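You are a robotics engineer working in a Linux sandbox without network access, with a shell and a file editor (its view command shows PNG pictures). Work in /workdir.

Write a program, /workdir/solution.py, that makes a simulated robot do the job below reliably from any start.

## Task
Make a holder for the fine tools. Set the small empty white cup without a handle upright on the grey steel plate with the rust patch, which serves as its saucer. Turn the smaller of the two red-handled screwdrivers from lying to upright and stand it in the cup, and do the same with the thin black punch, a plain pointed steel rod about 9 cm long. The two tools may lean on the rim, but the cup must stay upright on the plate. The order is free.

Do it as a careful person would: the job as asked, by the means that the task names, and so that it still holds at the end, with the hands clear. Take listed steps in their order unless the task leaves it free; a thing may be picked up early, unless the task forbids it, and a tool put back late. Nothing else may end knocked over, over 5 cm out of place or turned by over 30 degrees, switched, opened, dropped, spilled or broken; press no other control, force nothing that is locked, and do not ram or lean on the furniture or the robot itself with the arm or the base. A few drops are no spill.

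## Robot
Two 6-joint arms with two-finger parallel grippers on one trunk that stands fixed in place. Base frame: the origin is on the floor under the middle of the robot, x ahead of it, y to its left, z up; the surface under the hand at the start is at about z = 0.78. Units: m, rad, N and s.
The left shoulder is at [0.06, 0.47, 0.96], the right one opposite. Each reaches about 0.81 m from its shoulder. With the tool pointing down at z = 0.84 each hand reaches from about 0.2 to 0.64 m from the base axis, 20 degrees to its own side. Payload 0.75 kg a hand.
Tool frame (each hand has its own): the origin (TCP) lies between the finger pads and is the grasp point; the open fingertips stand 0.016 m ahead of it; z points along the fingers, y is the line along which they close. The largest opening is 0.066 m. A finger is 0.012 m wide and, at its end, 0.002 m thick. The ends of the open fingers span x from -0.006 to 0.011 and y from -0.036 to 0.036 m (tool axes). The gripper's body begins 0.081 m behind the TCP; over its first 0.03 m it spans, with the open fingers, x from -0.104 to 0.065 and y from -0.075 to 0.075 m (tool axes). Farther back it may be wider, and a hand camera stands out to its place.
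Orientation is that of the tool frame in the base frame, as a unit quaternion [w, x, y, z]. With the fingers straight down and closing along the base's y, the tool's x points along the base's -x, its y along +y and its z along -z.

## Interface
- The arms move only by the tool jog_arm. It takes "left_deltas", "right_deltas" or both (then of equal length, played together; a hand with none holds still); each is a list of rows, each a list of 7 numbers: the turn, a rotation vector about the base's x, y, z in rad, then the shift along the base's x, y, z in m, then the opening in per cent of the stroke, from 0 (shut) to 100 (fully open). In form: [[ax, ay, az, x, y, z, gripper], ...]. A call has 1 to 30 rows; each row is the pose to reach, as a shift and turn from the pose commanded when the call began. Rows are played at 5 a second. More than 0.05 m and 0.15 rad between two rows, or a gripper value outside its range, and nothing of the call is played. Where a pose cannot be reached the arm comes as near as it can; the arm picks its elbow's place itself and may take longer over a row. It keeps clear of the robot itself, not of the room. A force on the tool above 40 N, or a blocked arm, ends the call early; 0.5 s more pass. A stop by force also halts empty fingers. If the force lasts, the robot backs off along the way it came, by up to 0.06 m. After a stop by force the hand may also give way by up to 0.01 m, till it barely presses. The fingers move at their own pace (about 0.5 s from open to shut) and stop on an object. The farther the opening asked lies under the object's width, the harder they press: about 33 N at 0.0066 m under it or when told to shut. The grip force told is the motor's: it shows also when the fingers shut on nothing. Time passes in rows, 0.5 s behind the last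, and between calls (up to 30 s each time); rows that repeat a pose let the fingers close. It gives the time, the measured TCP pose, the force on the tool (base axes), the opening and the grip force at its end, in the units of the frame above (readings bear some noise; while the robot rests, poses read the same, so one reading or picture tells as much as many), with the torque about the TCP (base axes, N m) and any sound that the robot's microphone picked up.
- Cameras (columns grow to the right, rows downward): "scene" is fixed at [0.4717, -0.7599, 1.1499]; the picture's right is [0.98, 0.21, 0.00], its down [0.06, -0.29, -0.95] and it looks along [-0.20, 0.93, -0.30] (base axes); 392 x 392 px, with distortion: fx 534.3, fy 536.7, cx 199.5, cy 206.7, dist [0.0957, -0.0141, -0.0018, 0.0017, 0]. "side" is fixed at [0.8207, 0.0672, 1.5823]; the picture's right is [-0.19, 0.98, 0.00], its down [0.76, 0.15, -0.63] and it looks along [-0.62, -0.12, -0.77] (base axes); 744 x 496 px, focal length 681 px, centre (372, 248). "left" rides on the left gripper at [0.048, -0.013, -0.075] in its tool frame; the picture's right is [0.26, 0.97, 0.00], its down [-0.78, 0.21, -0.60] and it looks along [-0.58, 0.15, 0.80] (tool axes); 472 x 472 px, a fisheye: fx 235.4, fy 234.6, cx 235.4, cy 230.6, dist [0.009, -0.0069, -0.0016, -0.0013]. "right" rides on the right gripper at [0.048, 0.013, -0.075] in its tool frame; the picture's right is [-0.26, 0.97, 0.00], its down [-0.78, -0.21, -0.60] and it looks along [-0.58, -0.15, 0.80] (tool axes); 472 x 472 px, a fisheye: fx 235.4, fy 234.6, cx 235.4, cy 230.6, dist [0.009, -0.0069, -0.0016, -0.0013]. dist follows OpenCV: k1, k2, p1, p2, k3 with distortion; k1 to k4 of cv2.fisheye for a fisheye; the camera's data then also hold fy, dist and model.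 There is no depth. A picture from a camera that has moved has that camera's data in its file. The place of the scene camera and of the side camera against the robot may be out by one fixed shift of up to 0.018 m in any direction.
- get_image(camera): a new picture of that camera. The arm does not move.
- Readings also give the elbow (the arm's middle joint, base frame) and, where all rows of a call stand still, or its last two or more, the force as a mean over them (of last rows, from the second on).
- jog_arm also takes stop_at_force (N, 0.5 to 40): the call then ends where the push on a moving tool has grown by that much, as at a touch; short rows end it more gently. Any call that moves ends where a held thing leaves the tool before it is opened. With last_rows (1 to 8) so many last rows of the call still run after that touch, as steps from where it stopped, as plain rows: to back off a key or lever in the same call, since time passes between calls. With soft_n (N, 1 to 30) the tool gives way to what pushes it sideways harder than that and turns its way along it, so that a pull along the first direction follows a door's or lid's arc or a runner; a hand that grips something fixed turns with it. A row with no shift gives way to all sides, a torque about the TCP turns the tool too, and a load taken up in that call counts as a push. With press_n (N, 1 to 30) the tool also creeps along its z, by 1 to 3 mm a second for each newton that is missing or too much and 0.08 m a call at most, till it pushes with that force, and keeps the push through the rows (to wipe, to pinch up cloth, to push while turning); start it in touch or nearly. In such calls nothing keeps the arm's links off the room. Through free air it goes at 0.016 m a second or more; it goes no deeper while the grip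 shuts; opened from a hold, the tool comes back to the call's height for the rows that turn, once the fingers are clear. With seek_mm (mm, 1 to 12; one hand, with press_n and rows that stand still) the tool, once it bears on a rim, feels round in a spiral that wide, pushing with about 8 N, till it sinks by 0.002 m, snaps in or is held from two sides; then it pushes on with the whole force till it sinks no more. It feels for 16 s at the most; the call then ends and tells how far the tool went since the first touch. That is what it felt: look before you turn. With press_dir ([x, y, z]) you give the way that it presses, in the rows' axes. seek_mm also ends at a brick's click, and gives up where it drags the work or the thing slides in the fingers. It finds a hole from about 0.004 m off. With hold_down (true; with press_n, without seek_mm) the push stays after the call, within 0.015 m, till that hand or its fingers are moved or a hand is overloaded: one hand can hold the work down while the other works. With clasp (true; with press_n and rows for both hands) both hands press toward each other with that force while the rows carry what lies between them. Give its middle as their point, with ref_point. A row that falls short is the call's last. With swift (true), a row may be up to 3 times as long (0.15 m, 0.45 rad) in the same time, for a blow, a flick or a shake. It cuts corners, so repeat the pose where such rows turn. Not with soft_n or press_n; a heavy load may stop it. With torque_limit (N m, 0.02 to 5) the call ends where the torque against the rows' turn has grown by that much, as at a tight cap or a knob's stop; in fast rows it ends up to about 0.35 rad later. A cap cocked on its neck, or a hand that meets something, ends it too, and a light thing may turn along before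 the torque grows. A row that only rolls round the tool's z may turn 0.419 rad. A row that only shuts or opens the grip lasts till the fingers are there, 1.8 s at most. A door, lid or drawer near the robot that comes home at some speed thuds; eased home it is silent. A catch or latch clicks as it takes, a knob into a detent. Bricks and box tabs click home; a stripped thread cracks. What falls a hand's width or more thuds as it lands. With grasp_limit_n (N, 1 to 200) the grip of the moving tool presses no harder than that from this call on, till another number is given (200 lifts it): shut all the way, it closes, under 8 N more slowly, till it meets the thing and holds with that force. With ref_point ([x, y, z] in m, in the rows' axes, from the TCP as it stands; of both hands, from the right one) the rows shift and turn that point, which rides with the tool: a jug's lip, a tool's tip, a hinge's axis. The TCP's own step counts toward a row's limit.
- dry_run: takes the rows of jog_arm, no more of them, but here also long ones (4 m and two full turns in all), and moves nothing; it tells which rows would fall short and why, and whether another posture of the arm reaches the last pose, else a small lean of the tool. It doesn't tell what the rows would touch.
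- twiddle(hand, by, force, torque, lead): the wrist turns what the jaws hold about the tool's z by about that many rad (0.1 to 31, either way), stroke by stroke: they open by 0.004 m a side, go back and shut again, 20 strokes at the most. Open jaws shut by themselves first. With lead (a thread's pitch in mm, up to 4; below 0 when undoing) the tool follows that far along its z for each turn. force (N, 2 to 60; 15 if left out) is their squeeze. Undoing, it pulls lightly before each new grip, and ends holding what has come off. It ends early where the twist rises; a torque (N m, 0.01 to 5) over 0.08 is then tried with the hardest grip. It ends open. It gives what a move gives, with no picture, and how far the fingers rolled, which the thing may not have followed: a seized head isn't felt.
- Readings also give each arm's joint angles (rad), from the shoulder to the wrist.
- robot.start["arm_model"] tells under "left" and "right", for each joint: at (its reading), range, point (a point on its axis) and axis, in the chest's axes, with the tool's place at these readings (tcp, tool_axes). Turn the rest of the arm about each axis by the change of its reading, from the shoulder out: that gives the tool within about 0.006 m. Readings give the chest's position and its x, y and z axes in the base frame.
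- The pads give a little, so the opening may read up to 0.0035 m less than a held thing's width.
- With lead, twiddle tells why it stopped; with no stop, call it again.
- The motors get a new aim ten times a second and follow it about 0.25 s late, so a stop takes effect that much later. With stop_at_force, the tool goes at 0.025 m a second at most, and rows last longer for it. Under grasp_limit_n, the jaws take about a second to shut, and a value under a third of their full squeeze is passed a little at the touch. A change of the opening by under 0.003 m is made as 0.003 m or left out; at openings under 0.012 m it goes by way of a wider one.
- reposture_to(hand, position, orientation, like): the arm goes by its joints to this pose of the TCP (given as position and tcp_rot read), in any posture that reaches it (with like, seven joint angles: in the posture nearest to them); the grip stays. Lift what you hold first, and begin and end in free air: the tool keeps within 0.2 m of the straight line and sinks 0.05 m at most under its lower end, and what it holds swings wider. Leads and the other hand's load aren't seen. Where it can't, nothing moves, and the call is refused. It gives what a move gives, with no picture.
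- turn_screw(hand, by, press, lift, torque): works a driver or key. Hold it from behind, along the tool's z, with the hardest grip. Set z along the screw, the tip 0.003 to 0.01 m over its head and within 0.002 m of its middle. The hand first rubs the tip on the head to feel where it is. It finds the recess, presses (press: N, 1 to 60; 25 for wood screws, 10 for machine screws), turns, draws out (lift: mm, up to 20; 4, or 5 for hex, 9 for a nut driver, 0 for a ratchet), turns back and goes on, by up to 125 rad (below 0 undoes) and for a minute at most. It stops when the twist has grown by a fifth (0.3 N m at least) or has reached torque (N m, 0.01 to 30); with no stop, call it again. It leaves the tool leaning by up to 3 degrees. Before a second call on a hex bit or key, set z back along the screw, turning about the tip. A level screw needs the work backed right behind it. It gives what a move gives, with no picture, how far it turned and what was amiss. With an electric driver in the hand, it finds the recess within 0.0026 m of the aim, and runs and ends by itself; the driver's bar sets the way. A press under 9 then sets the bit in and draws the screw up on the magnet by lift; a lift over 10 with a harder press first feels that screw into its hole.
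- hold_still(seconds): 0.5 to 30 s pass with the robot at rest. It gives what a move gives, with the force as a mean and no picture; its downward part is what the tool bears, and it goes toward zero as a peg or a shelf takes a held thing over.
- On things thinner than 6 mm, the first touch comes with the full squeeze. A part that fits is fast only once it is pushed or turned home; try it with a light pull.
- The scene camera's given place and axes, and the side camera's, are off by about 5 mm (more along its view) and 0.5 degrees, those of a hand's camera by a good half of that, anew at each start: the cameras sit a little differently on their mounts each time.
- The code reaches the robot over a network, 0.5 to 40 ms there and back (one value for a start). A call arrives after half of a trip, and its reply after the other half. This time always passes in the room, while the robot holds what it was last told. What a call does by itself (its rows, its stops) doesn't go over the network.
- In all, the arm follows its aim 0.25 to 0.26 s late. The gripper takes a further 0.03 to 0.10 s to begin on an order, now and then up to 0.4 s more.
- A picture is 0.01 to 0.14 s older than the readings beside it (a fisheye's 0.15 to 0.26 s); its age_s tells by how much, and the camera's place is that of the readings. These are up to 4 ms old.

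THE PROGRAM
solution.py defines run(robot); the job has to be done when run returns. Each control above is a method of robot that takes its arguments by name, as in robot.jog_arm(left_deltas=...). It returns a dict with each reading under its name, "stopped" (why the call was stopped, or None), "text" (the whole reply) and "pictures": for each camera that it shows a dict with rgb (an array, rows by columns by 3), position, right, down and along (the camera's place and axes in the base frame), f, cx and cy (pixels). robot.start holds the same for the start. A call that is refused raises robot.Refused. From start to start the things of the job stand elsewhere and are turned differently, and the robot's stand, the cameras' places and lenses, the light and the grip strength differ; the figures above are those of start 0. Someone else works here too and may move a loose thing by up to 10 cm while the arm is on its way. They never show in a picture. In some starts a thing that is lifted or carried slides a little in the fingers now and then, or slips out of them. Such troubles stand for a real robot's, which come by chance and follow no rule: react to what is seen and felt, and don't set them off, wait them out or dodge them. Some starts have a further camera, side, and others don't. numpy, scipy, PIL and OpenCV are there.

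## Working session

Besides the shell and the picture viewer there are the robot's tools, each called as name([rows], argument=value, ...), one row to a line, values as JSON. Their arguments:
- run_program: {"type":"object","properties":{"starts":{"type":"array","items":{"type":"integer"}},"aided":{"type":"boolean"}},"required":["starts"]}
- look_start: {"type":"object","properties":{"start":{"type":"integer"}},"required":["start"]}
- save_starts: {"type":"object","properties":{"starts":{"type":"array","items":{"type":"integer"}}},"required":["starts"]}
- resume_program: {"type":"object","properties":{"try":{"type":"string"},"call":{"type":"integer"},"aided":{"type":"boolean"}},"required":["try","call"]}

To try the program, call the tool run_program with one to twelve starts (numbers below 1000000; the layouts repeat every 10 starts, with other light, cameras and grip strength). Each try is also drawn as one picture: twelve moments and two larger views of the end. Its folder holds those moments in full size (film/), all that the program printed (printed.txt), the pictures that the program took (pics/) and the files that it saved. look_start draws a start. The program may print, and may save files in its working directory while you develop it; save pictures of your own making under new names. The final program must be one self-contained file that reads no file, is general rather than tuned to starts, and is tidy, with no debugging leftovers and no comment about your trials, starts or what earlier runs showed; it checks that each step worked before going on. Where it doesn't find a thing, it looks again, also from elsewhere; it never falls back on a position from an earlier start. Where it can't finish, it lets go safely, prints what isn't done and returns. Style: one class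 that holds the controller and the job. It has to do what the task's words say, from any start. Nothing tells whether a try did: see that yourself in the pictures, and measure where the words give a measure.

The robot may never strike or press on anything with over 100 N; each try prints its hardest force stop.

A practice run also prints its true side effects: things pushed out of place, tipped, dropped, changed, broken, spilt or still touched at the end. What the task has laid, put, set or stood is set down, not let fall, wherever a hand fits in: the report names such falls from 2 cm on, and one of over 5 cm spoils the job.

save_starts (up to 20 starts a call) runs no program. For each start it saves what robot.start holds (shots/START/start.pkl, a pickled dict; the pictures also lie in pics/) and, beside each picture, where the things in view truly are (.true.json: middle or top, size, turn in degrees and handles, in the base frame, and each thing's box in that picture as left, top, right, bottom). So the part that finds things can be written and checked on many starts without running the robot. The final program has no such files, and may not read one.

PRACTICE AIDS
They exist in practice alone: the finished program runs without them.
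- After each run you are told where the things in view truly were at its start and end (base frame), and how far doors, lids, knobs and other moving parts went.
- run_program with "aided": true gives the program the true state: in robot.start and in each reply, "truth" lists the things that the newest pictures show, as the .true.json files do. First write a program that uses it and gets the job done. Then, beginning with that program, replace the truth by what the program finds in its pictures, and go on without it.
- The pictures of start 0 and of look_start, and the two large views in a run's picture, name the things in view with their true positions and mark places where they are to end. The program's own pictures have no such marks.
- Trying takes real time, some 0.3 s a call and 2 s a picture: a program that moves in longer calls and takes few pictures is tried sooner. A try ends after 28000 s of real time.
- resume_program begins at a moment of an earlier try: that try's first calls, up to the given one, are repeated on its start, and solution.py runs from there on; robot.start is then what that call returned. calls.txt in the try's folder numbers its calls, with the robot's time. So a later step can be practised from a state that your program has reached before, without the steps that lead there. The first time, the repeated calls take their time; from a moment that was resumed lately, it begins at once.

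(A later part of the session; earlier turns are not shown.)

```bash
cd /workdir && ls && wc -l src/*.py
```

```text
bench.py
build.sh
core.py
geo.py
har.py
kin.py
lint.py
mont.py
my
pics
reg.py
runs
shots
show.py
show2.py
solution.py
src
src_007
src_009
src_010
src_011
src_012
src_014
start0
t1.py
t10.py
t11.py
t12.py
t13.py
t14.py
t15.py
t16.py
t17.py
t18.py
t19.py
t2.py
t20.py
t21.py
t22.py
t23.py
t24.py
t25.py
t26.py
t27.py
t28.py
t29.py
t3.py
t30.py
t31.py
t32.py
t33.py
t34.py
t35.py
t36.py
t37.py
t4.py
t5.py
t6.py
t7.py
t8.py
t9.py
tab.py
x1.py
x2.py
x3.py
  371 src/a_geom.py
  408 src/b_see.py
  974 src/c_job.py
   65 src/z_dev.py
   18 src/z_force.py
 1836 total
```

```bash
cd /workdir && cat src/c_job.py | sed -n 1,520p
```

```text
# --------------------------------------------------------------------------------------- job

FAST, SLOW, CREEP = 0.028, 0.012, 0.005  # m per row
ROOM_CELL, ROOM_HEIGHT = 0.01, 0.16
MARGIN = 0.015 * np.array([[1, 1, -1], [1, -1, -1], [-1, 1, -1], [-1, -1, -1]])
# Outlooks over the bench: x, y to the hand's own side, z, heading to its own side, tilt.
SURVEY = ((0.40, 0.30, 1.04, -20, 0), (0.38, 0.16, 0.99, -85, -12), (0.40, 0.08, 0.98, -35, 28),
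          (0.36, 0.05, 0.98, -5, 0))
PARKED = (0.27, 0.40, 1.10, -20, 0)
# The quality that a fit needs: anywhere, and close to where the thing was seen before.
LEAST_QUALITY = {"cup": (0.68, 0.45), "plate": (0.62, 0.5), "punch": (0.75, 0.7),
                 "screwdriver": (0.7, 0.62)}
GRIP_WIDTH = {"cup": (0.044, 0.060), "punch": (0.003, 0.009), "screwdriver": (0.007, 0.014)}
CUP_GRIP_DEPTH = 0.018
SKEWS = (0, -13, 13)  # degrees; they bridge the headings that the wrist can't roll to
REGRASP_COST = 25
TRIES = 10  # for each of the three steps


def cheapest(options):
    return min(options, key=lambda option: option.cost)


def clear_opening(name):
    """The opening at which the fingers pass a thing on both sides."""
    return STROKE if name == "cup" else 2 * TOOLS[name].radius + 0.014


class ToolHolderJob:
    """Controls both arms and does the job.  A step that fails raises RuntimeError."""

    def __init__(self, robot):
        self.robot = robot
        self.reading = robot.start
        self.calibration = np.zeros(len(CALIBRATION_SPREAD))
        self.views, self.ties, self.cast, self.mount = [], [], {}, {}
        for hand in HANDS:
            picture = robot.start["pictures"][hand]
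            self.cast[hand] = colour_cast(make_view(picture, hand, robot.start))
            self.views.append(make_view(picture, hand, robot.start, self.cast[hand]))
            tcp, axes = forward(hand, self.joints(hand))
            self.mount[hand] = (self.views[-1].position - tcp) @ axes
        self.sag = {hand: JOINT_SAG.copy() for hand in HANDS}
        self.aim = {hand: self.joints(hand) + JOINT_SAG for hand in HANDS}
        self.adrift = set()  # hands whose commanded pose a stop has changed
        self.opening = {hand: STROKE for hand in HANDS}
        self.held = {}  # hand: the thing in it, with marks in the tool frame
        self.room = np.stack([bench_grid(ROOM_CELL, BENCH_Z + height)
                              for height in np.arange(0.02, ROOM_HEIGHT, ROOM_CELL)], 2)
        self.seen_clear = np.zeros(self.room.shape[:3], bool)
        self.seen_mat = np.zeros(self.room.shape[:2], bool)
        self.unknown = np.ones(self.seen_clear.shape)
        self.bench_front = None
        self.things = {}  # name: where it was seen last
        self.mistaken = {name: [] for name in LEAST_QUALITY}  # solids of mere look-alikes
        self.offered = set()  # tools that were over the cup and may be in it
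        self.stood = {}  # name: a tool seen standing in the cup

    # ------------------------------------------------------------------------------ the arms

    def joints(self, hand):
        return read_joints(self.reading, hand)

    def offsets(self, hand):
        return hand_errors(self.calibration, hand)[0]

    def pose_at(self, hand, q):
        """The true pose of the TCP at the motor angles q."""
        position, axes = forward(hand, q + self.offsets(hand))
        return position - self.calibration[-1] * UP, axes

    def pose(self, hand):
        """The true pose of the TCP now."""
        q = self.joints(hand)
        position, axes = corrected(hand, q, self.offsets(hand),
                                   np.array(self.reading[hand + "_position"]), forward(hand, q)[1])
        return position - self.calibration[-1] * UP, axes

    def solve(self, hand, position, axes, slack=0.0):
        """Motor angles for a true pose, or None where the arm can't take it."""
        q = inverse(hand, position + self.calibration[-1] * UP, axes)
        if q is None:
            return None
        q = q - self.offsets(hand)
        return q if np.all(q > JOINT_LOW - slack) and np.all(q < JOINT_HIGH + slack) else None

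    def line(self, hand, q, position, axes, step):
        """Motor angles along the straight way from q to a pose, or None."""
        start, start_axes = self.pose_at(hand, q)
        rotvec = turn_between(start_axes, axes)
        count = int(max(np.linalg.norm(position - start) / step,
                        np.linalg.norm(rotvec) / (4 * step))) + 1
        path = [q]
        for share in np.arange(1, count + 1) / count:
            path.append(self.solve(hand, start + share * (position - start),
                                   turn(share * rotvec) @ start_axes, slack=0.05))
            if path[-1] is None or np.abs(path[-1] - path[-2]).max() > 0.5:
                return None
        return path[1:]

    def swing(self, hand, q, position, axes, step):
        """Like line, but the wrist's joints turn evenly, which keeps them off their limits."""
        goal = self.solve(hand, position, axes, slack=0.05)
        if goal is None:
            return None
        offsets = self.offsets(hand)
        start, end = forward(hand, q + offsets)[0], forward(hand, goal + offsets)[0]
        count = int(max(np.linalg.norm(end - start), np.abs(goal - q).max() / 4.3) / step) + 1
        path = []
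        for share in np.arange(1, count) / count:
            even = q + share * (goal - q)
            exact = inverse_position(hand, start + share * (end - start), even + offsets)
            usable = exact is not None and exact[2] - offsets[2] > JOINT_LOW[2]
            path.append(exact - offsets if usable else even)
        return path + [goal]

    def follow(self, hand, path, opening=None, free=True):
        """Plays a path of motor angles, each joint commanded ahead of it by its friction.

        If it ends in free air, what the joints then lag is made up for from there on."""
        if opening is not None:
            self.opening[hand] = opening
        start = self.joints(hand)
        aims, lead, mark, way = [self.aim[hand]], self.aim[hand] - start, start, np.zeros(6)
        for q in path:
            moving = np.abs(q - mark) > 0.002
            way = np.where(moving, np.sign(q - mark), way)
            mark = np.where(moving, q, mark)
            aim = q + np.where(way != 0, self.sag[hand] + friction(hand, q, way), lead)
            (a, a_axes), (b, b_axes) = forward(hand, aims[-1]), forward(hand, aim)
            parts = int(max(np.linalg.norm(b - a) / 0.04,
                            np.linalg.norm(turn_between(a_axes, b_axes)) / 0.135)) + 1
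            aims += list(np.linspace(aims[-1], aim, parts + 1)[1:])
        self.play(hand, aims[1:] + aims[-1:])
        if np.linalg.norm(forward(hand, path[-1])[0] - self.reading[hand + "_position"]) > 0.035:
            self.aim[hand] = self.joints(hand) + self.sag[hand]
            self.adrift.add(hand)
            raise RuntimeError(f"the {hand} arm fell short")
        lag = self.aim[hand] - self.joints(hand) - friction(hand, path[-1], way)
        sag = np.clip(lag, JOINT_SAG - 0.03, JOINT_SAG + 0.03)
        self.sag[hand] += 0.7 * free * (way != 0) * (sag - self.sag[hand])

    def play(self, hand, aims):
        """Sends commanded joint angles to the robot as rows of TCP poses."""
        percent = float(np.clip(100 * self.opening[hand] / STROKE, 0, 100))
        for first in range(0, len(aims), 30):
            origin, origin_axes = forward(hand, self.aim[hand])
            poses = [forward(hand, aim) for aim in aims[first:first + 30]]
            rows = [np.r_[turn_between(origin_axes, axes), position - origin, percent].tolist()
                    for position, axes in poses]
            try:
                self.reading = self.robot.jog_arm(**{hand + "_deltas": rows})
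            except self.robot.Refused as refusal:
                raise RuntimeError(f"a move of the {hand} arm was refused: {refusal}") from None
            self.aim[hand] = aims[first:first + 30][-1]
            if self.reading["stopped"]:
                self.aim = {each: self.joints(each) for each in HANDS}
                self.adrift = set(HANDS)
                raise RuntimeError(f"the {hand} arm {self.reading['stopped']}")

    def regain(self, hand):
        """Commands the present pose outright, so that the commanded pose is known again."""
        self.sag[hand] = JOINT_SAG.copy()
        aim = self.joints(hand) + JOINT_SAG
        position, axes = forward(hand, aim)
        try:
            self.reading = self.robot.reposture_to(
                hand=hand, position=position.tolist(), like=self.reading[hand + "_joint angles"],
                orientation=np.roll(Rotation.from_matrix(axes).as_quat(), 1).tolist())
        except self.robot.Refused:
            return
        self.aim[hand] = aim
        self.adrift.discard(hand)

    def grip(self, hand, opening):
        """Sets the fingers and returns the opening that they come to."""
        self.opening[hand] = opening
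        self.play(hand, [self.aim[hand]] * 4)
        return self.reading[hand + "_opening"]

    def move(self, hand, position, axes, step=SLOW, free=True):
        path = self.line(hand, self.joints(hand), position, axes, step)
        if path is None:
            raise RuntimeError(f"the {hand} arm has no straight way to {position.round(3)}")
        self.follow(hand, path, free=free)

    def settle(self, hand, position, axes, tolerance=0.002):
        """Corrects the pose till the TCP is within tolerance of position."""
        for _ in range(4):
            if np.linalg.norm(self.pose(hand)[0] - position) < tolerance:
                return
            self.move(hand, position, axes, CREEP)

    def rise(self, hand, height, step=SLOW):
        """Lifts the hand; at the end of its reach it draws back as it goes."""
        position, axes = self.pose(hand)
        back = unit(at_height(SHOULDER[hand] - position, 0))
        for retreat in (0.0, 0.2, 0.5, 1.0):
            path = self.line(hand, self.joints(hand), position + height * (UP + retreat * back),
                             axes, step)
            if path is not None:
                return self.follow(hand, path)
        raise RuntimeError(f"the {hand} arm can't rise")

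    def body(self, hand, opening=0.0):
        """Points that outline a hand and what it holds, in the tool frame.  A tool may swing."""
        points = hand_points(max(self.reading[hand + "_opening"], opening))
        held = self.held.get(hand)
        if held is None:
            return points
        if held.name == "cup":
            return np.concatenate([points, solid("cup", held.marks)])
        rod = np.linspace(PINCH, held.marks[1], 4)[1:] - PINCH
        return np.concatenate([points] + [PINCH + rod @ rot_y(angle) for angle in (0, 0.5, 1.0)])

    def arm_points(self, hand, position, axes):
        """Points that outline a hand at a pose, and its forearm."""
        q = self.solve(hand, position, axes, slack=0.5)
        forearm = tube([position - HAND_LENGTH * axes[:, 2], elbow_at(hand, q)], 0.03)
        forearm = np.linspace(*np.split(forearm[::4], 2), 7).reshape(-1, 3)
        return np.concatenate([hand_points(self.opening[hand]) @ axes.T + position, forearm])

    def travel(self, hand, position, axes, opening=None, step=FAST):
        """Brings the hand to a pose by the lowest way that keeps it and its load clear."""
        q = self.joints(hand)
        start, start_axes = self.pose_at(hand, q)
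        body, routes = self.body(hand, opening or 0), []
        for height in (0.0, 0.88, 0.92, 0.96, 1.0, 1.06):
            if 0 < height <= min(start[2], position[2]):
                continue
            above = at_height(position, max(height, position[2]))
            path = [q]
            if height > start[2]:
                path = self.line(hand, q, at_height(start, height), start_axes, step)
            across = path and self.swing(hand, path[-1], above, axes, step)
            down = across and self.line(hand, across[-1], position, axes, step)
            if down:
                path = path + across + down
                poses = [self.pose_at(hand, joints) for joints in path]
                cost = self.crowding(np.array([body @ frame.T + at for at, frame in poses])).sum()
                routes.append((cost + 0.04 * len(path), path))
        if not routes:
            raise RuntimeError(f"the {hand} arm has no way to {position.round(3)}")
        self.follow(hand, min(routes, key=lambda route: route[0])[1], opening)

    def outlook(self, hand, x, y, z, heading, tilt):
        side = SIDE[hand]
        return np.array([x, side * y, z]), hand_axes(np.radians(side * heading), np.radians(tilt))

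    def is_parked(self, hand):
        return np.linalg.norm(self.pose(hand)[0] - self.outlook(hand, *PARKED)[0]) < 0.04

    def park(self, hand):
        if not self.is_parked(hand):
            self.travel(hand, *self.outlook(hand, *PARKED))

    def make_way_for(self, hand):
        self.park(OTHER[hand])

    def strain(self, hand, *poses):
        """How awkward the worst of these poses is: near a limit, or with the forearm rolled far."""
        postures = [self.solve(hand, *pose) for pose in poses]
        if any(q is None for q in postures):
            return np.inf
        return max(8 * np.clip(0.3 - np.minimum(q - JOINT_LOW, JOINT_HIGH - q), 0, None).sum()
                   + 0.3 * abs(q[3]) + 0.1 * abs(q[5]) for q in postures)

    # ------------------------------------------------------------------------------ the room

    def look(self, hand):
        """Takes a picture, improves the calibration with it and notes the free room it shows."""
        picture = self.robot.get_image(camera=hand)["pictures"][hand]
        view = make_view(picture, hand, self.reading, self.cast[hand])
        view.position, view.axes = camera_pose(view, self.calibration)
        self.views.append(view)
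        if self.bench_front is not None:
            view.texture = mat_texture(view, bench_grid(TEXTURE_CELL, BENCH_Z))
            partners = sorted(self.views[:-1],
                              key=lambda other: -(other.texture[1] * view.texture[1]).sum())[:3]
            self.calibrate([(view, other) for other in partners], 0.015)
            self.note_room(view)
            del self.views[10:-25], self.ties[50:-75]
        return view

    def calibrate(self, pairs, reach):
        grid = bench_grid(TEXTURE_CELL, BENCH_Z)
        for view in {id(view): view for pair in pairs for view in pair}.values():
            view.texture = mat_texture(view, grid)
        for first, second in pairs:
            points = match_textures(first.texture, second.texture, grid, reach)
            if points is not None:
                self.ties.append(tie_views(first, second, points))
        if self.ties:
            self.calibration = fit_calibration(self.ties, self.calibration)
        for view in self.views:
            view.position, view.axes = camera_pose(view, self.calibration)

    def note_room(self, view):
        """A place is free if the mat is seen through it, or under it along the bench's front."""
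        x = self.room[..., 0] - self.bench_front
        self.seen_mat |= sample(view, view.mat, bench_grid(ROOM_CELL, BENCH_Z)) > 0.9
        strip = grown(self.seen_mat[np.abs(x[:, 0, 0] - 0.03).argmin()][None], -1)[..., None]
        self.note_clear((sample(view, grown(view.mat > 0, -1).astype(np.float32), self.room) > 0.9)
                        | (x < 0) | ((x < 0.06) & strip))

    def note_clear(self, places):
        self.seen_clear |= places
        self.unknown = uniform_filter((~self.seen_clear).astype(np.float32), 3) ** 2

    def cells(self, points):
        """Indices of the room's nearest cells."""
        cells = np.round((points - self.room[0, 0, 0]) / ROOM_CELL).astype(int)
        return tuple(np.moveaxis(np.clip(cells, 0, np.array(self.unknown.shape) - 1), -1, 0))

    def crowding(self, points, mind_cup=True):
        """A penalty for points of a hand that come near the stand, the cup or unknown room."""
        x, z = points[..., 0], points[..., 2]
        struck = ((x < STAND_FRONT + 0.012) & (z < STAND_TOP + 0.022)) | (z < BENCH_Z - 0.004)
        if mind_cup and "cup" in self.things:
            rim = self.things["cup"].marks[1]
            top = rim[2] + (0.03 if self.stood else 0.012)
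            struck |= (gap(points, rim) < CUP_RADIUS + 0.022) & (z < top)
        unknown = self.unknown[self.cells(points)] * (z < BENCH_Z + ROOM_HEIGHT)
        return (5.0 * struck + 0.5 * unknown).sum(-1)

    def mat_room(self, but):
        """For each place of the bench, how far the mat is free around it, of all but one thing."""
        places, free = bench_grid(ROOM_CELL, BENCH_Z), self.seen_mat.copy()
        for name, thing in self.things.items():
            if name != but:
                free &= gap(places, thing.marks.mean(0)) > (0.045 if name in TOOLS else 0.06)
        return ROOM_CELL * cv2.distanceTransform(free.astype(np.uint8), cv2.DIST_L2, 5)

    def survey(self):
        """Looks over the bench with both hands, calibrates, and finds the things."""
        for hand in HANDS:
            self.make_way_for(hand)
            for outlook in SURVEY:
                self.travel(hand, *self.outlook(hand, *outlook))
                self.look(hand)
        for reach in (0.045, 0.025, 0.008):
            self.ties = []
            self.calibrate(list(combinations(self.views, 2)), reach)
        grid = bench_grid(TEXTURE_CELL, BENCH_Z)
        cover = np.max([view.texture[1] for view in self.views], axis=0).mean(1)
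        self.bench_front = grid[np.argmax(cover > 0.5 * cover.max()), 0, 0] - 0.005
        for view in self.views:
            self.note_room(view)
        for name in LEAST_QUALITY:
            self.pick_out(name, self.views[2:])

    def pick_out(self, name, views, leniency=0.0):
        """Notes the thing's best fit in these views, if there is one; sharp views count more."""
        fits = [(thing.quality - 80 * footprint(view, thing.marks[0]), thing) for view in views
                if (thing := self.spot(name, view, leniency=leniency))]
        if fits:
            self.things[name] = max(fits, key=lambda fit: fit[0])[1]

    def spot(self, name, view, known=None, radius=0.0, leniency=0.0):
        """Looks for a thing in a view, within radius of where it was known, or anywhere."""
        hidden = [solid(held.name, self.in_base(hand, held.marks))
                  for hand, held in self.held.items()]
        other = OTHER[view.hand]
        if view is self.views[-1] and not self.is_parked(other):
            hidden += [self.in_base(other, part)
                       for part in hand_parts(self.reading[other + "_opening"])]
        if name != "cup" and "cup" in self.things:
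            hidden.append(solid("cup", self.things["cup"].marks))
        hidden += self.mistaken[name]
        plate = self.things.get("plate")
        if name == "cup":
            thing = find_cup(view, known, radius, hidden, plate)
        elif name == "plate":
            thing = find_plate(view, known, radius, hidden)
        else:
            thing = find_lying_tool(view, name, known, radius, hidden, plate)
        least = LEAST_QUALITY[name][radius == NEARBY] - leniency
        return thing if thing and thing.quality > least else None

    def update(self, name, view):
        """Measures a thing anew in a view; returns how far it has moved, inf if it isn't seen."""
        old, between_fingers = self.things[name], name in TOOLS and self.opening[view.hand] < STROKE
        near = self.spot(name, view, old, NEARBY, leniency=0.22 * between_fingers)
        new = self.spot(name, view, old, 0.15)
        if near and (new is None or new.quality < near.quality + 0.05 + 0.1 * between_fingers):
            new = near
        if new is None:
            return np.inf
        self.things[name] = new
        if name == "plate":
            self.note_clear(over_plate(new, self.room))
        return np.linalg.norm(new.marks - old.marks, axis=1).max()

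    def vantage(self, hand, target, sight, tilts, distances, penalty):
        """The handiest pose in which the camera sees target along sight (tool frame)."""
        body, now, options = hand_points(STROKE), self.joints(hand), []
        for swivel, (i, tilt), (j, distance) in product(range(-90, 91, 15), enumerate(tilts),
                                                        enumerate(distances)):
            axes = hand_axes(bearing(target - SHOULDER[hand]) + np.radians(swivel),
                             np.radians(tilt))
            camera = target - distance * axes @ unit(np.array(sight))
            position = camera - axes @ self.mount[hand]
            cost = self.strain(hand, (position, axes)) + 0.6 * (i + j) + self.is_parked(hand)
            if cost < np.inf:
                cost += 2 * self.crowding(body @ axes.T + position + MARGIN[:, None]).sum()
                cost += penalty(camera, position, axes)
                cost += 0.3 * np.abs(self.solve(hand, position, axes) - now).max()
            options.append(SimpleNamespace(cost=cost, hand=hand, position=position, axes=axes))
        return cheapest(options)

    def look_down_at(self, target, distance=0.16, used=(), tilts=(8, 18, -2, 30, 45)):
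        """Takes a close picture of a place from above, from another side than the used views."""
        def sameness(camera, *_):
            apart = [unit(camera - target) - unit(view.position - target) for view in used]
            return sum(10 * ramp(np.linalg.norm(by), 0.025 * max(tilts[0], 20), 0) for by in apart)

        pose = cheapest(self.vantage(hand, target, (-0.13, 0, 1), tilts,
                                     distance + np.array([0, 0.04, 0.1]), sameness)
                        for hand in HANDS)
        if pose.cost == np.inf:
            raise RuntimeError(f"no hand gets a view of {target.round(3)}")
        self.make_way_for(pose.hand)
        self.travel(pose.hand, pose.position, pose.axes, STROKE)
        return self.look(pose.hand)

    def search(self, name):
        """Looks over the whole bench again for a thing."""
        self.things.pop(name, None)
        views = []
        for hand in sorted(HANDS, key=self.is_parked):
            self.make_way_for(hand)
            for outlook in SURVEY:
                self.travel(hand, *self.outlook(hand, *outlook), STROKE)
                views.append(self.look(hand))
            self.pick_out(name, views[-len(SURVEY):])
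            if name in self.things:
                return
        self.pick_out(name, views, leniency=0.15)
        if name not in self.things:
            self.mistaken[name] = []
            raise RuntimeError(f"the {name} was not found")

    def locate(self, name):
        """Finds a thing wherever it is now, and returns a close view of it."""
        for _ in range(4):
            if name not in self.things:
                self.search(name)
            used = []
            for distance in (0.16, 0.24, 0.18):
                marks = self.things[name].marks
                used.append(self.look_down_at(at_height(marks.mean(0), marks[:, 2].max()),
                                              distance, used))
                change = self.update(name, used[-1])
                if change < 0.025:
                    return used[-1]
                if change < np.inf:
                    used = []
            if used:
                missed = self.things.pop(name)
                if name in TOOLS and missed.quality > 0:
                    self.mistaken[name].append(solid(name, missed.marks))
        raise RuntimeError(f"no clear view of the {name}")

    # ------------------------------------------------------------------------------ grasping

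    def in_base(self, hand, points):
        position, axes = self.pose(hand)
        return position + points @ axes.T

    def approach(self, name, plan, heights, opening):
        """Lowers an open hand over a thing while pictures confirm its place; returns the grasp."""
        for _ in range(5):
            grasp = plan()
            if grasp.cost == np.inf:
                raise RuntimeError(f"no hand can take the {name} as it is placed")
            hand = grasp.hand
            self.make_way_for(hand)
            self.travel(hand, grasp.position + heights[0] * UP, grasp.axes, STROKE)
            change = self.update(name, self.look(hand))
            checked = plan(grasp.choice) if change < 0.012 else None
            if checked and checked.cost < grasp.cost + 3:
                self.opening[hand] = opening
                self.play(hand, [self.aim[hand]] * 2)
                self.move(hand, checked.position + heights[1] * UP, checked.axes, 0.008)
                change = self.update(name, self.look(hand))
                checked = plan(grasp.choice) if change < 0.006 else None
                if checked and checked.cost < np.inf:
                    self.settle(hand, checked.position + heights[1] * UP, checked.axes)
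                    return checked
                self.rise(hand, 0.04)
            if change == np.inf:
                self.locate(name)
        raise RuntimeError(f"the {name} did not stay in view")

    def holds(self, hand, name):
        low, high = GRIP_WIDTH[name]
        return low < self.reading[hand + "_opening"] < high

    def take(self, hand, name):
        """Notes a thing as held, as it was last seen."""
        position, axes = self.pose(hand)
        self.held[hand] = thing_at((self.things[name].marks - position) @ axes, name=name)

    def update_held(self, hand, view):
        """Measures the held thing anew; returns how far it has slid, inf if it isn't made out."""
        held, (position, axes) = self.held[hand], self.pose(hand)
        if not self.holds(hand, held.name):
            raise RuntimeError(f"the {held.name} slipped out of the fingers")
        marks = self.in_base(hand, held.marks)
        if held.name == "cup":
            found = find_held_cup(view, marks[1])
            found.marks = (found.marks - position) @ axes
        else:
            cup = self.things["cup"]
            found = find_held_tool(view, held, position, axes,
                                   cup if marks[1, 2] < cup.marks[1, 2] else None)
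        if found.quality < 0.45:
            return np.inf
```

```bash
cd /workdir && cat src/c_job.py | sed -n 520,980p
```

```text
            return np.inf
        slid, held.marks = np.linalg.norm(found.marks - held.marks, axis=1).max(), found.marks
        return slid

    def let_go(self, hand):
        """Opens the fingers just clear of the held thing and notes where that is."""
        held = self.held.pop(hand)
        self.things[held.name] = thing_at(self.in_base(hand, held.marks), quality=0.0)
        self.grip(hand, clear_opening(held.name))

    # ------------------------------------------------------------------------------- the cup

    def cup_seat(self):
        """Where on the plate the cup's base goes: a little toward the arm with the longer way."""
        plate = self.things["plate"]
        centre = plate.marks[0]
        far = max(SHOULDER.values(), key=lambda shoulder: gap(shoulder, centre))
        shift = unit(at_height(far - centre, 0)) * np.clip(gap(far, centre) - 0.74, 0, 0.015)
        limit = np.r_[PLATE_SIZE / 2 - CUP_RADIUS - 0.008, 0]
        return centre + plate.axes @ np.clip(shift @ plate.axes, -limit, limit)

    def cup_is_seated(self):
        base, rim = self.things["cup"].marks
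        return (over_plate(self.things["plate"], rim, CUP_RADIUS - 0.002)
                and gap(base, rim) < 0.011)

    def plan_cup_grasp(self, choice=None):
        (base, rim), seat, body = self.things["cup"].marks, self.cup_seat(), hand_points(STROKE)
        upright = aligning(UP, rim - base) if gap(base, rim) > 0.006 else np.eye(3)
        position = rim - CUP_GRIP_DEPTH * upright[:, 2]
        target, plans = seat + (CUP_HEIGHT - CUP_GRIP_DEPTH) * UP, []
        for hand, tilt, swivel in ([choice] if choice else
                                   product(HANDS, (12, 0, 22, 32, 42), range(-90, 91, 15))):
            axes, seat_axes = [
                hand_axes(bearing(place - SHOULDER[hand]) + np.radians(swivel), np.radians(tilt))
                for place in (base, seat)]
            axes = upright @ axes
            cost = self.strain(hand, (position, axes), (position + 0.06 * UP, axes),
                               (target, seat_axes), (target + 0.06 * UP, seat_axes))
            if cost < np.inf:
                cost += 0.03 * abs(tilt - 10) + 0.01 * abs(swivel)
                cost += self.crowding(body @ axes.T + position + 0.02 * UP, mind_cup=False)
                cost += sum(3 * ramp(abs((tool.marks[0] - rim) @ axes[:, 1]), 0.01, 0.025)
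                            for tool in self.stood.values())
            plans.append(SimpleNamespace(cost=cost, hand=hand, position=position, axes=axes,
                                         seat_axes=seat_axes, choice=(hand, tilt, swivel)))
        return cheapest(plans)

    def cup_pose(self, hand, axes, place):
        """The pose near these axes in which the held cup stands upright on a place."""
        base, rim = self.held[hand].marks
        if gap(axes @ rim, axes @ base) > 0.002:
            axes = aligning(axes @ (rim - base), UP) @ axes
        return place - axes @ base, axes

    def carry_cup(self, hand, axes, place):
        """Brings the held cup, low and slowly, to just over a place."""
        position, axes = self.cup_pose(hand, axes, at_height(place, BENCH_Z + 0.021))
        self.travel(hand, position, axes, step=SLOW)
        self.settle(hand, position, axes, 0.003)

    def lower_cup(self, hand, axes, place):
        position, axes = self.cup_pose(hand, axes, place)
        self.move(hand, position - 0.002 * UP, axes, 0.003, free=False)
        if self.pose(hand)[0][2] > position[2] + 0.003:
            self.move(hand, position - 0.006 * UP, axes, 0.003, free=False)
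        self.let_go(hand)
        self.rise(hand, 0.055, 0.007)

    def set_cup_on_plate(self):
        grasp = self.approach("cup", self.plan_cup_grasp, (0.06, 0.04), STROKE)
        hand, axes = grasp.hand, grasp.axes
        self.move(hand, grasp.position, axes, CREEP)
        self.settle(hand, grasp.position, axes, 0.003)
        if self.update("cup", self.look(hand)) > 0.006:
            raise RuntimeError("the cup is not between the fingers")
        self.grip(hand, 0.0)
        if not self.holds(hand, "cup"):
            raise RuntimeError("the fingers did not close on the cup")
        self.take(hand, "cup")
        origin = self.held[hand].origin = self.things.pop("cup").marks[0]
        self.note_clear(gap(self.room, origin) < CUP_RADIUS + 0.02)
        self.move(hand, grasp.position + (BENCH_Z + 0.021 - origin[2]) * UP, axes, CREEP)
        self.update_held(hand, self.look(hand))
        for _ in range(4):
            self.carry_cup(hand, grasp.seat_axes, self.cup_seat())
            view = self.look(hand)
            slid, moved = self.update_held(hand, view), self.update("plate", view)
            if moved == np.inf:
                raise RuntimeError("the plate is not under the cup")
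            if slid < 0.004 and moved < 0.005:
                return self.lower_cup(hand, grasp.seat_axes, self.cup_seat())
        raise RuntimeError("the cup did not come to rest over the plate")

    # ----------------------------------------------------------------------------- the tools

    def pinch(self, name, marks, hand, lean, skew=0):
        """A pinch near the butt of a lying tool, the tip on the camera's side so it can point down.

        The hand leans back over the tool.  Fingers set askew turn the tool as they close."""
        kind, body = TOOLS[name], hand_points(clear_opening(name))
        way = unit(marks[1] - marks[0])
        place = marks[0] + kind.grip_in * way
        axes = hand_axes(bearing(-way) + np.radians(skew), -np.radians(lean))
        position = at_height(place - FINGERTIP * axes[:, 2],
                             place[2] - kind.radius - (body @ axes[2]).min())
        cost = self.strain(hand, (position, axes), (position + 0.05 * UP, axes))
        if cost < np.inf:
            cost += 3 * self.crowding(body @ axes.T + position)
            cost += 0.7 * kind.leans.index(lean) + 0.3 * abs(skew)
        return SimpleNamespace(
            cost=cost, hand=hand, position=position, axes=axes, choice=(hand, lean, skew),
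            marks=place + (marks - place) @ rot_z(np.radians(skew)).T)

    def cost_to_stand(self, name, hand, lean):
        """What it takes to stand a tool after such a pinch; at worst it has to be taken anew."""
        kind = TOOLS[name]
        marks = PINCH + np.outer(np.array([0, kind.length]) - kind.grip_in,
                                 rot_y(-np.radians(lean))[:, 0])
        return min(self.plan_stand(hand, name, marks).cost, REGRASP_COST)

    def plan_tool_grasp(self, name, choice=None):
        plans, to_stand = [], cache(partial(self.cost_to_stand, name))
        for hand, lean, skew in [choice] if choice else product(HANDS, TOOLS[name].leans, SKEWS):
            plans.append(self.pinch(name, self.things[name].marks, hand, lean, skew))
            if plans[-1].cost < np.inf:
                plans[-1].cost += to_stand(hand, lean)
        return cheapest(plans)

    def plan_stand(self, hand, name, marks, swivels=range(-75, 76, 15)):
        """The pose in which a tool, held with these marks, stands in the cup clear of the other.

        The fingers stay just over the rim, and off the side from which the other hand watches."""
        rim, radius = self.things["cup"].marks[1], TOOLS[name].radius
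        body, way = hand_points(clear_opening(name)), unit(marks[1] - marks[0])
        feet = rim - (CUP_HEIGHT - CUP_FLOOR - 0.002) * UP + np.concatenate(
            [r * level(np.arange(0, 2 * np.pi, np.pi / 8)) for r in (0, 0.005, 0.01, 0.014)])
        best = SimpleNamespace(cost=np.inf)
        for swivel, lean in product(swivels, (10, 4, -4, -10)):
            heading = bearing(rim - SHOULDER[hand]) + np.radians(swivel)
            axes = hand_axes(heading, np.arctan2(way[0], way[2]) - np.radians(lean))
            shafts = feet[:, None] - np.linspace(0, CUP_HEIGHT, 8)[:, None] * (axes @ way)
            room = CUP_BORE - gap(shafts, rim).max(1)
            for other, tool in self.stood.items():
                ends = tool.marks * [1, 1, 0]
                room = np.minimum(room, 0.004 + segment_distance(feet * [1, 1, 0], *ends))
                room = np.minimum(room, segment_distance(shafts, *tool.marks).min(1)
                                  - TOOLS[other].radius)
            merit = np.minimum(room - radius, 0.010) - 0.1 * gap(feet, rim)
            position = feet[merit.argmax()] - axes @ marks[1]
            cost = self.strain(hand, (position, axes), (position + (CUP_HEIGHT + 0.012) * UP, axes))
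            if cost < best.cost:
                points = body @ axes.T + position
                short = (rim[2] + 0.002 - points[gap(points, rim) < CUP_RADIUS + 0.008, 2]).max(
                    initial=0)
                position, points = position + short * UP, points + short * UP
                cost += self.crowding(points, mind_cup=False) + 0.05 * (10 - lean)
                cost += 500 * (0.010 - merit.max()) + (400 * short if short < 0.009 else np.inf)
                cost += 3 * ramp(level(heading) @ unit(rim - SHOULDER[OTHER[hand]]), 0.2, 0.9)
                cost += sum(4 * ramp(gap(points, tool.marks[0]).min(), 0.018, 0.008)
                            for tool in self.stood.values())
                if cost < best.cost:
                    best = SimpleNamespace(cost=cost, position=position, axes=axes, swivel=swivel,
                                           foot=position + axes @ marks[1])
        return best

    def touch_down(self, hand, position, axes):
        """Lowers the fingertips till the bench holds them back, then takes the load off them."""
        self.move(hand, position + 0.006 * UP, axes, CREEP)
        self.settle(hand, position + 0.006 * UP, axes)
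        over, height = self.joints(hand), np.inf
        for depth in (0.002, 0.0045, 0.007, 0.0095):
            self.move(hand, position - depth * UP, axes, 0.003, free=False)
            before, height = height, self.pose(hand)[0][2]
            if before - height < 0.001 and height < position[2] + 0.004:
                break
        q, pressing = self.joints(hand), self.aim[hand]
        self.play(hand, [q + self.sag[hand] + friction(hand, q, 0.4 * np.sign(over - q))] * 2)
        if self.pose(hand)[0][2] > height + 0.001:
            self.play(hand, [pressing] * 2)

    def pick_tool(self, name):
        """Takes a lying tool by its butt and returns the hand."""
        if name not in self.things or self.things[name].quality == 0:
            self.locate(name)
        self.offered.discard(name)
        grasp = self.approach(name, lambda choice=None: self.plan_tool_grasp(name, choice),
                              (0.05, 0.016), clear_opening(name))
        hand = grasp.hand
        self.touch_down(hand, grasp.position, grasp.axes)
        self.grip(hand, 0.0)
        self.things[name].marks = grasp.marks
        if not self.holds(hand, name) or self.update(name, self.look(hand)) > 0.009:
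            self.grip(hand, clear_opening(name))
            raise RuntimeError(f"the fingers did not close on the butt of the {name}")
        self.take(hand, name)
        self.seen_mat |= segment_distance(bench_grid(ROOM_CELL, BENCH_Z),
                                          *self.things[name].marks) < 0.012
        return hand

    def carry(self, hand, position, axes):
        """Lifts the held tool and brings it to a pose, low over free mat, where a fall does least.

        The direct way is shifted sideways and in height, step by step, as is cheapest overall."""
        held, (start, start_axes) = self.held[hand], self.pose(hand)
        lift = self.line(hand, self.joints(hand), start + 0.03 * UP, start_axes, 0.007)
        direct = lift and self.swing(hand, lift[-1], position, axes, FAST)
        if not direct:
            raise RuntimeError(f"the {hand} arm has no way to carry the {held.name}")
        poses = [self.pose_at(hand, q) for q in lift[-1:] * 6 + direct + direct[-1:] * 7]
        steps = np.arange(-6, 7)[:, None]
        shifts = 0.02 * steps[:, None] * unit(np.cross(UP, position - start)) + 0.015 * steps * UP
        room, body = self.mat_room(held.name), self.body(hand)
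        ends = np.concatenate([held.marks, finger_points(0, 1)])
        totals = [np.where(shifts.any(-1), np.inf, 0.0)]
        for at, frame in poses:
            places = at + shifts
            points = places[:, :, None] + body @ frame.T
            points[..., 2] = np.maximum(points[..., 2], BENCH_Z)
            middle = places + frame @ held.marks.mean(0)
            exposed = ramp(room[self.cells(middle)[:2]], 0.06, 0)
            cost = 4 * self.crowding(points) + 10 * (middle[..., 2] - BENCH_Z) * (1 + 2 * exposed)
            cost += 100 * (places[..., 2] + (ends @ frame[2]).min() < BENCH_Z + 0.022)
            cost += [[100 * (self.solve(hand, place, frame, 0.05) is None) for place in row]
                     for row in places]
            totals.append(minimum_filter(totals[-1], 3) + cost + np.linalg.norm(shifts, axis=-1))
        shift, path = np.zeros(3), direct[-1:]
        for (at, frame), total in zip(poses[::-1], totals[::-1]):
            near = np.linalg.norm(shifts - shift, axis=-1) < 0.027
            shift = shifts[near][total[near].argmin()]
            q = self.solve(hand, at + shift, frame, 0.05)
            if q is not None and np.abs(q - path[0]).max() > 0.001:
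                path.insert(0, q)
        path = np.repeat(lift[-1:] + path + direct[-1:], 2, axis=0)
        self.follow(hand, lift + list(uniform_filter(path, (3, 1), mode="nearest"))[1:])

    def free_places(self, hand):
        """The middles of some free stretches of mat, best within reach of both arms, with costs."""
        places, room = bench_grid(ROOM_CELL, BENCH_Z), self.mat_room(self.held[hand].name)
        cost = 8 * ramp(room, 0.06, 0.0) + 2 * gap(places, self.pose(hand)[0])
        order = cost + sum(3 * ramp(gap(places, SHOULDER[each]), 0.52, 0.62) for each in HANDS)
        for _ in range(12):
            best = np.unravel_index(order.argmin(), order.shape)
            yield cost[best], places[best]
            order[gap(places, places[best]) < 0.03] = np.inf

    def plan_lay_down(self, hand):
        """Where and how to lay the held tool on free mat, so that it is handy to take again.

        The hand comes down on an arc round the tip's place: however the tool has swung, its tip
        lands there and it is turned flat."""
        held, plans = self.held[hand], []
        kind, body = TOOLS[held.name], hand_points(clear_opening(held.name))
        way, length = unit(held.marks[1] - held.marks[0]), np.linalg.norm(held.marks[1] - PINCH)
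        lean = np.clip(np.arctan2(way[2], way[0]), -0.35, 0.35)
        to_stand = {choice: self.cost_to_stand(held.name, *choice)
                    for choice in product(HANDS, kind.leans[:3])}
        headings = np.radians(range(0, 360, 15))
        for (cost, place), heading in product(self.free_places(hand), headings):
            axes, flat = hand_axes(heading, -lean), -level(heading)
            marks = place + kind.radius * UP + np.outer([-0.5, 0.5], kind.length * flat)
            tip = at_height(marks[1] - axes @ PINCH, BENCH_Z - (body @ axes[2]).min())
            arc = [tip + length * (np.sin(slope) * UP - np.cos(slope) * flat)
                   for slope in np.linspace(1.4, 0, 15)]
            cost += self.strain(hand, (arc[0], axes), (arc[-1], axes))
            if cost < np.inf:
                cost += sum(self.crowding(body @ axes.T + position) for position in arc[::7])
                cost += min(2 * REGRASP_COST, *[self.pinch(held.name, marks, *choice).cost + more
                                                for choice, more in to_stand.items()])
            plans.append(SimpleNamespace(cost=cost, arc=arc, axes=axes, marks=marks))
        return cheapest(plans)

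    def lay_down(self, hand):
        name, plan = self.held[hand].name, self.plan_lay_down(hand)
        self.make_way_for(hand)
        self.travel(hand, plan.arc[0], plan.axes)
        path = [self.solve(hand, position, plan.axes, slack=0.1) for position in plan.arc[1:]]
        self.follow(hand, [q for q in path if q is not None], free=False)
        self.let_go(hand)
        self.things[name] = thing_at(plan.marks)
        self.offered.discard(name)
        self.rise(hand, 0.05)

    def watch(self, hand, stand, used):
        """Brings the other hand to where it sees the cup and the tool over it from the side."""
        rim, watcher = self.things["cup"].marks[1], OTHER[hand]
        busy = KDTree(np.concatenate([
            self.arm_points(hand, stand.position + height * UP, stand.axes)
            for height in (0.0, 0.05, 0.11)]))
        tool = rim + np.linspace(0.02, 0.09, 8)[:, None] * UP

        def penalty(camera, position, axes):
            room = busy.query(self.arm_points(watcher, position, axes))[0].min()
            behind = hit_level(camera, tool - camera, BENCH_Z)
            on_mat = self.seen_mat[self.cells(behind)[:2]]
            apart = [np.linalg.norm(camera - view.position) for view in used]
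            return ((np.inf if room < 0.035 else 6 * ramp(room, 0.065, 0.035)) - 2 * on_mat.mean()
                    - 6 * abs(unit(at_height(camera - rim, 0)) @ stand.axes[:, 1])
                    + sum(8 * ramp(distance, 0.1, 0) for distance in apart))

        pose = self.vantage(watcher, rim + 0.03 * UP, (-0.25, 0, 1), (30, 20, 40, 50),
                            (0.22, 0.25, 0.28, 0.32, 0.38), penalty)
        if pose.cost == np.inf:
            raise RuntimeError(f"the {watcher} hand gets no view of the cup")
        self.travel(watcher, pose.position, pose.axes, STROKE)

    def hover(self, hand, name, swivels=range(-75, 76, 15)):
        """Holds the tool upright over the cup; returns the pose in which it will stand there."""
        stand = self.plan_stand(hand, name, self.held[hand].marks, swivels)
        if stand.cost >= REGRASP_COST:
            raise RuntimeError(f"the {hand} hand can't stand the {name} as it holds it")
        above = stand.position + (CUP_HEIGHT + (0.026 if self.stood else 0.012)) * UP
        if name not in self.offered:
            self.offered.add(name)
            self.carry(hand, above, stand.axes)
        else:
            self.travel(hand, above, stand.axes)
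        self.settle(hand, above, stand.axes)
        return stand

    def aim_at_cup(self, hand, name):
        """Corrects the hover by side views till they confirm both cup and tool."""
        stand, used = self.hover(hand, name), []
        self.watch(hand, stand, used)
        for _ in range(6):
            view = self.look(OTHER[hand])
            slid, moved = self.update_held(hand, view), self.update("cup", view)
            if moved < np.inf and not self.cup_is_seated():
                raise RuntimeError("the cup is not where it was on the plate")
            change = max(slid, moved)
            if change < 0.004:
                return stand
            if change < 0.015:
                stand = self.hover(hand, name, [stand.swivel])
                continue
            self.make_way_for(hand)
            if change < np.inf:
                stand = self.hover(hand, name)
            elif len(used) < 2:
                used.append(view)
            else:
                break
            self.watch(hand, stand, used)
        raise RuntimeError(f"the {name} was not seen at rest over the cup")

    def stand_tool(self, name):
        hand = self.pick_tool(name)
        stand = self.aim_at_cup(hand, name)
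        for height in (CUP_HEIGHT - 0.02, 0.0):
            self.move(hand, stand.position + (height + 0.001) * UP, stand.axes, CREEP, height > 0)
            view = self.look(OTHER[hand])
            slid, moved = self.update_held(hand, view), self.update("cup", view)
            if height > 0 and (moved > 0.008 or slid == np.inf):
                raise RuntimeError(f"the {name} was not seen to go into the cup")
            tip, rim = self.in_base(hand, self.held[hand].marks[1]), self.things["cup"].marks[1]
            if gap(tip, rim) > CUP_BORE or tip[2] > stand.foot[2] + height + 0.011:
                raise RuntimeError(f"the {name} did not go into the cup")
        self.let_go(hand)
        self.move(hand, stand.position + 0.02 * UP - 0.03 * stand.axes[:, 2], stand.axes, CREEP)
        self.rise(hand, 0.035)

    # ------------------------------------------------------------------------------- the job

    def inspect(self):
        """Finds out from close by where cup and plate are and which tools stand in the cup."""
        view, sightings, self.stood = self.locate("cup"), [], {}
        if "plate" not in self.things or self.update("plate", view) > 0.01:
            self.locate("plate")
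        while len(self.stood) < len(self.offered) and len(sightings) < 4:
            view = self.look_down_at(self.things["cup"].marks[1], 0.16,
                                     [used for used, _ in sightings], (32, 40, 24, 48))
            if self.update("cup", view) > 0.01:
                raise RuntimeError("the cup did not stay in its place")
            sightings.append((view, self.things["cup"]))
            if len(sightings) > 1:
                tools = {name: find_standing_tool(sightings, name) for name in self.offered}
                self.stood = {name: tool for name, tool in tools.items() if tool.quality > 0.25}

    def steps_left(self):
        seated = {"cup", "plate"} <= set(self.things) and self.cup_is_seated()
        return ["cup"] * (not seated) + [name for name in TOOLS if name not in self.stood]

    def free_hands(self):
        """After a failed step: lifts the hands clear and sets down what is still held."""
        for hand in HANDS:
            held = self.held.get(hand)
            if held and not self.holds(hand, held.name):
                self.let_go(hand)
            elif not held and self.opening[hand] == 0:
                self.grip(hand, min(self.reading[hand + "_opening"] + 0.014, STROKE))
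            height = self.pose(hand)[0][2]
            if hand not in self.held and height < 0.91:
                self.rise(hand, 0.06)
            elif held and held.name in self.offered and height < 0.97:
                self.rise(hand, 0.98 - height)
            if hand in self.adrift:
                self.regain(hand)
        for hand, held in list(self.held.items()):
            if held.name == "cup":
                axes = self.pose(hand)[1]
                self.carry_cup(hand, axes, held.origin)
                self.lower_cup(hand, axes, held.origin)
            else:
                self.lay_down(hand)

    def put_down_here(self, hand):
        """The last resort: lowers a held thing straight down as far as it goes and lets go."""
        position, axes = self.pose(hand)
        lowest = self.in_base(hand, np.r_[self.held[hand].marks, hand_points(0)])[:, 2].min()
        self.attempt(self.move, hand, position + (BENCH_Z + 0.003 - lowest) * UP, axes, CREEP)
        self.let_go(hand)
        self.rise(hand, 0.06)

    def attempt(self, step, *args):
        """Runs a step and tells whether it went through."""
        try:
            step(*args)
            return True
        except Exception as trouble:
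            print(f"{step.__name__}: {trouble}")
            return False

    def run(self):
        """Checks what is left to do and does the next step, till all is done or out of tries."""
        tries, todo = dict.fromkeys(("inspect", "cup", *TOOLS), 0), ["cup", *TOOLS]
        surveyed = any(self.attempt(self.survey) for _ in range(3))
        while surveyed and tries["inspect"] < 4:
            if not any(self.attempt(self.free_hands) for _ in range(3)):
                break
            if not self.attempt(self.inspect):
                tries["inspect"] += 1
                continue
            todo = self.steps_left()
            name = next((name for name in (["cup"] if "cup" in todo else todo)
                         if tries[name] < TRIES), None)
            if name is None:
                break
            if name == "cup":
                self.attempt(self.set_cup_on_plate)
            else:
                self.attempt(self.stand_tool, name)
            tries[name] += 1 if name in self.things or self.held else TRIES / 2
        for hand in list(self.held):
            self.attempt(self.put_down_here, hand)
        for hand in HANDS:
            self.attempt(self.park, hand)
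        for name in todo:
            place = "on the plate" if name == "cup" else "in the cup"
            print(f"Not done: the {name} was not seen to stand {place}.")
        if not todo:
            print("Done: the cup is on the plate and both tools stand in it.")


def run(robot):
    ToolHolderJob(robot).run()
```

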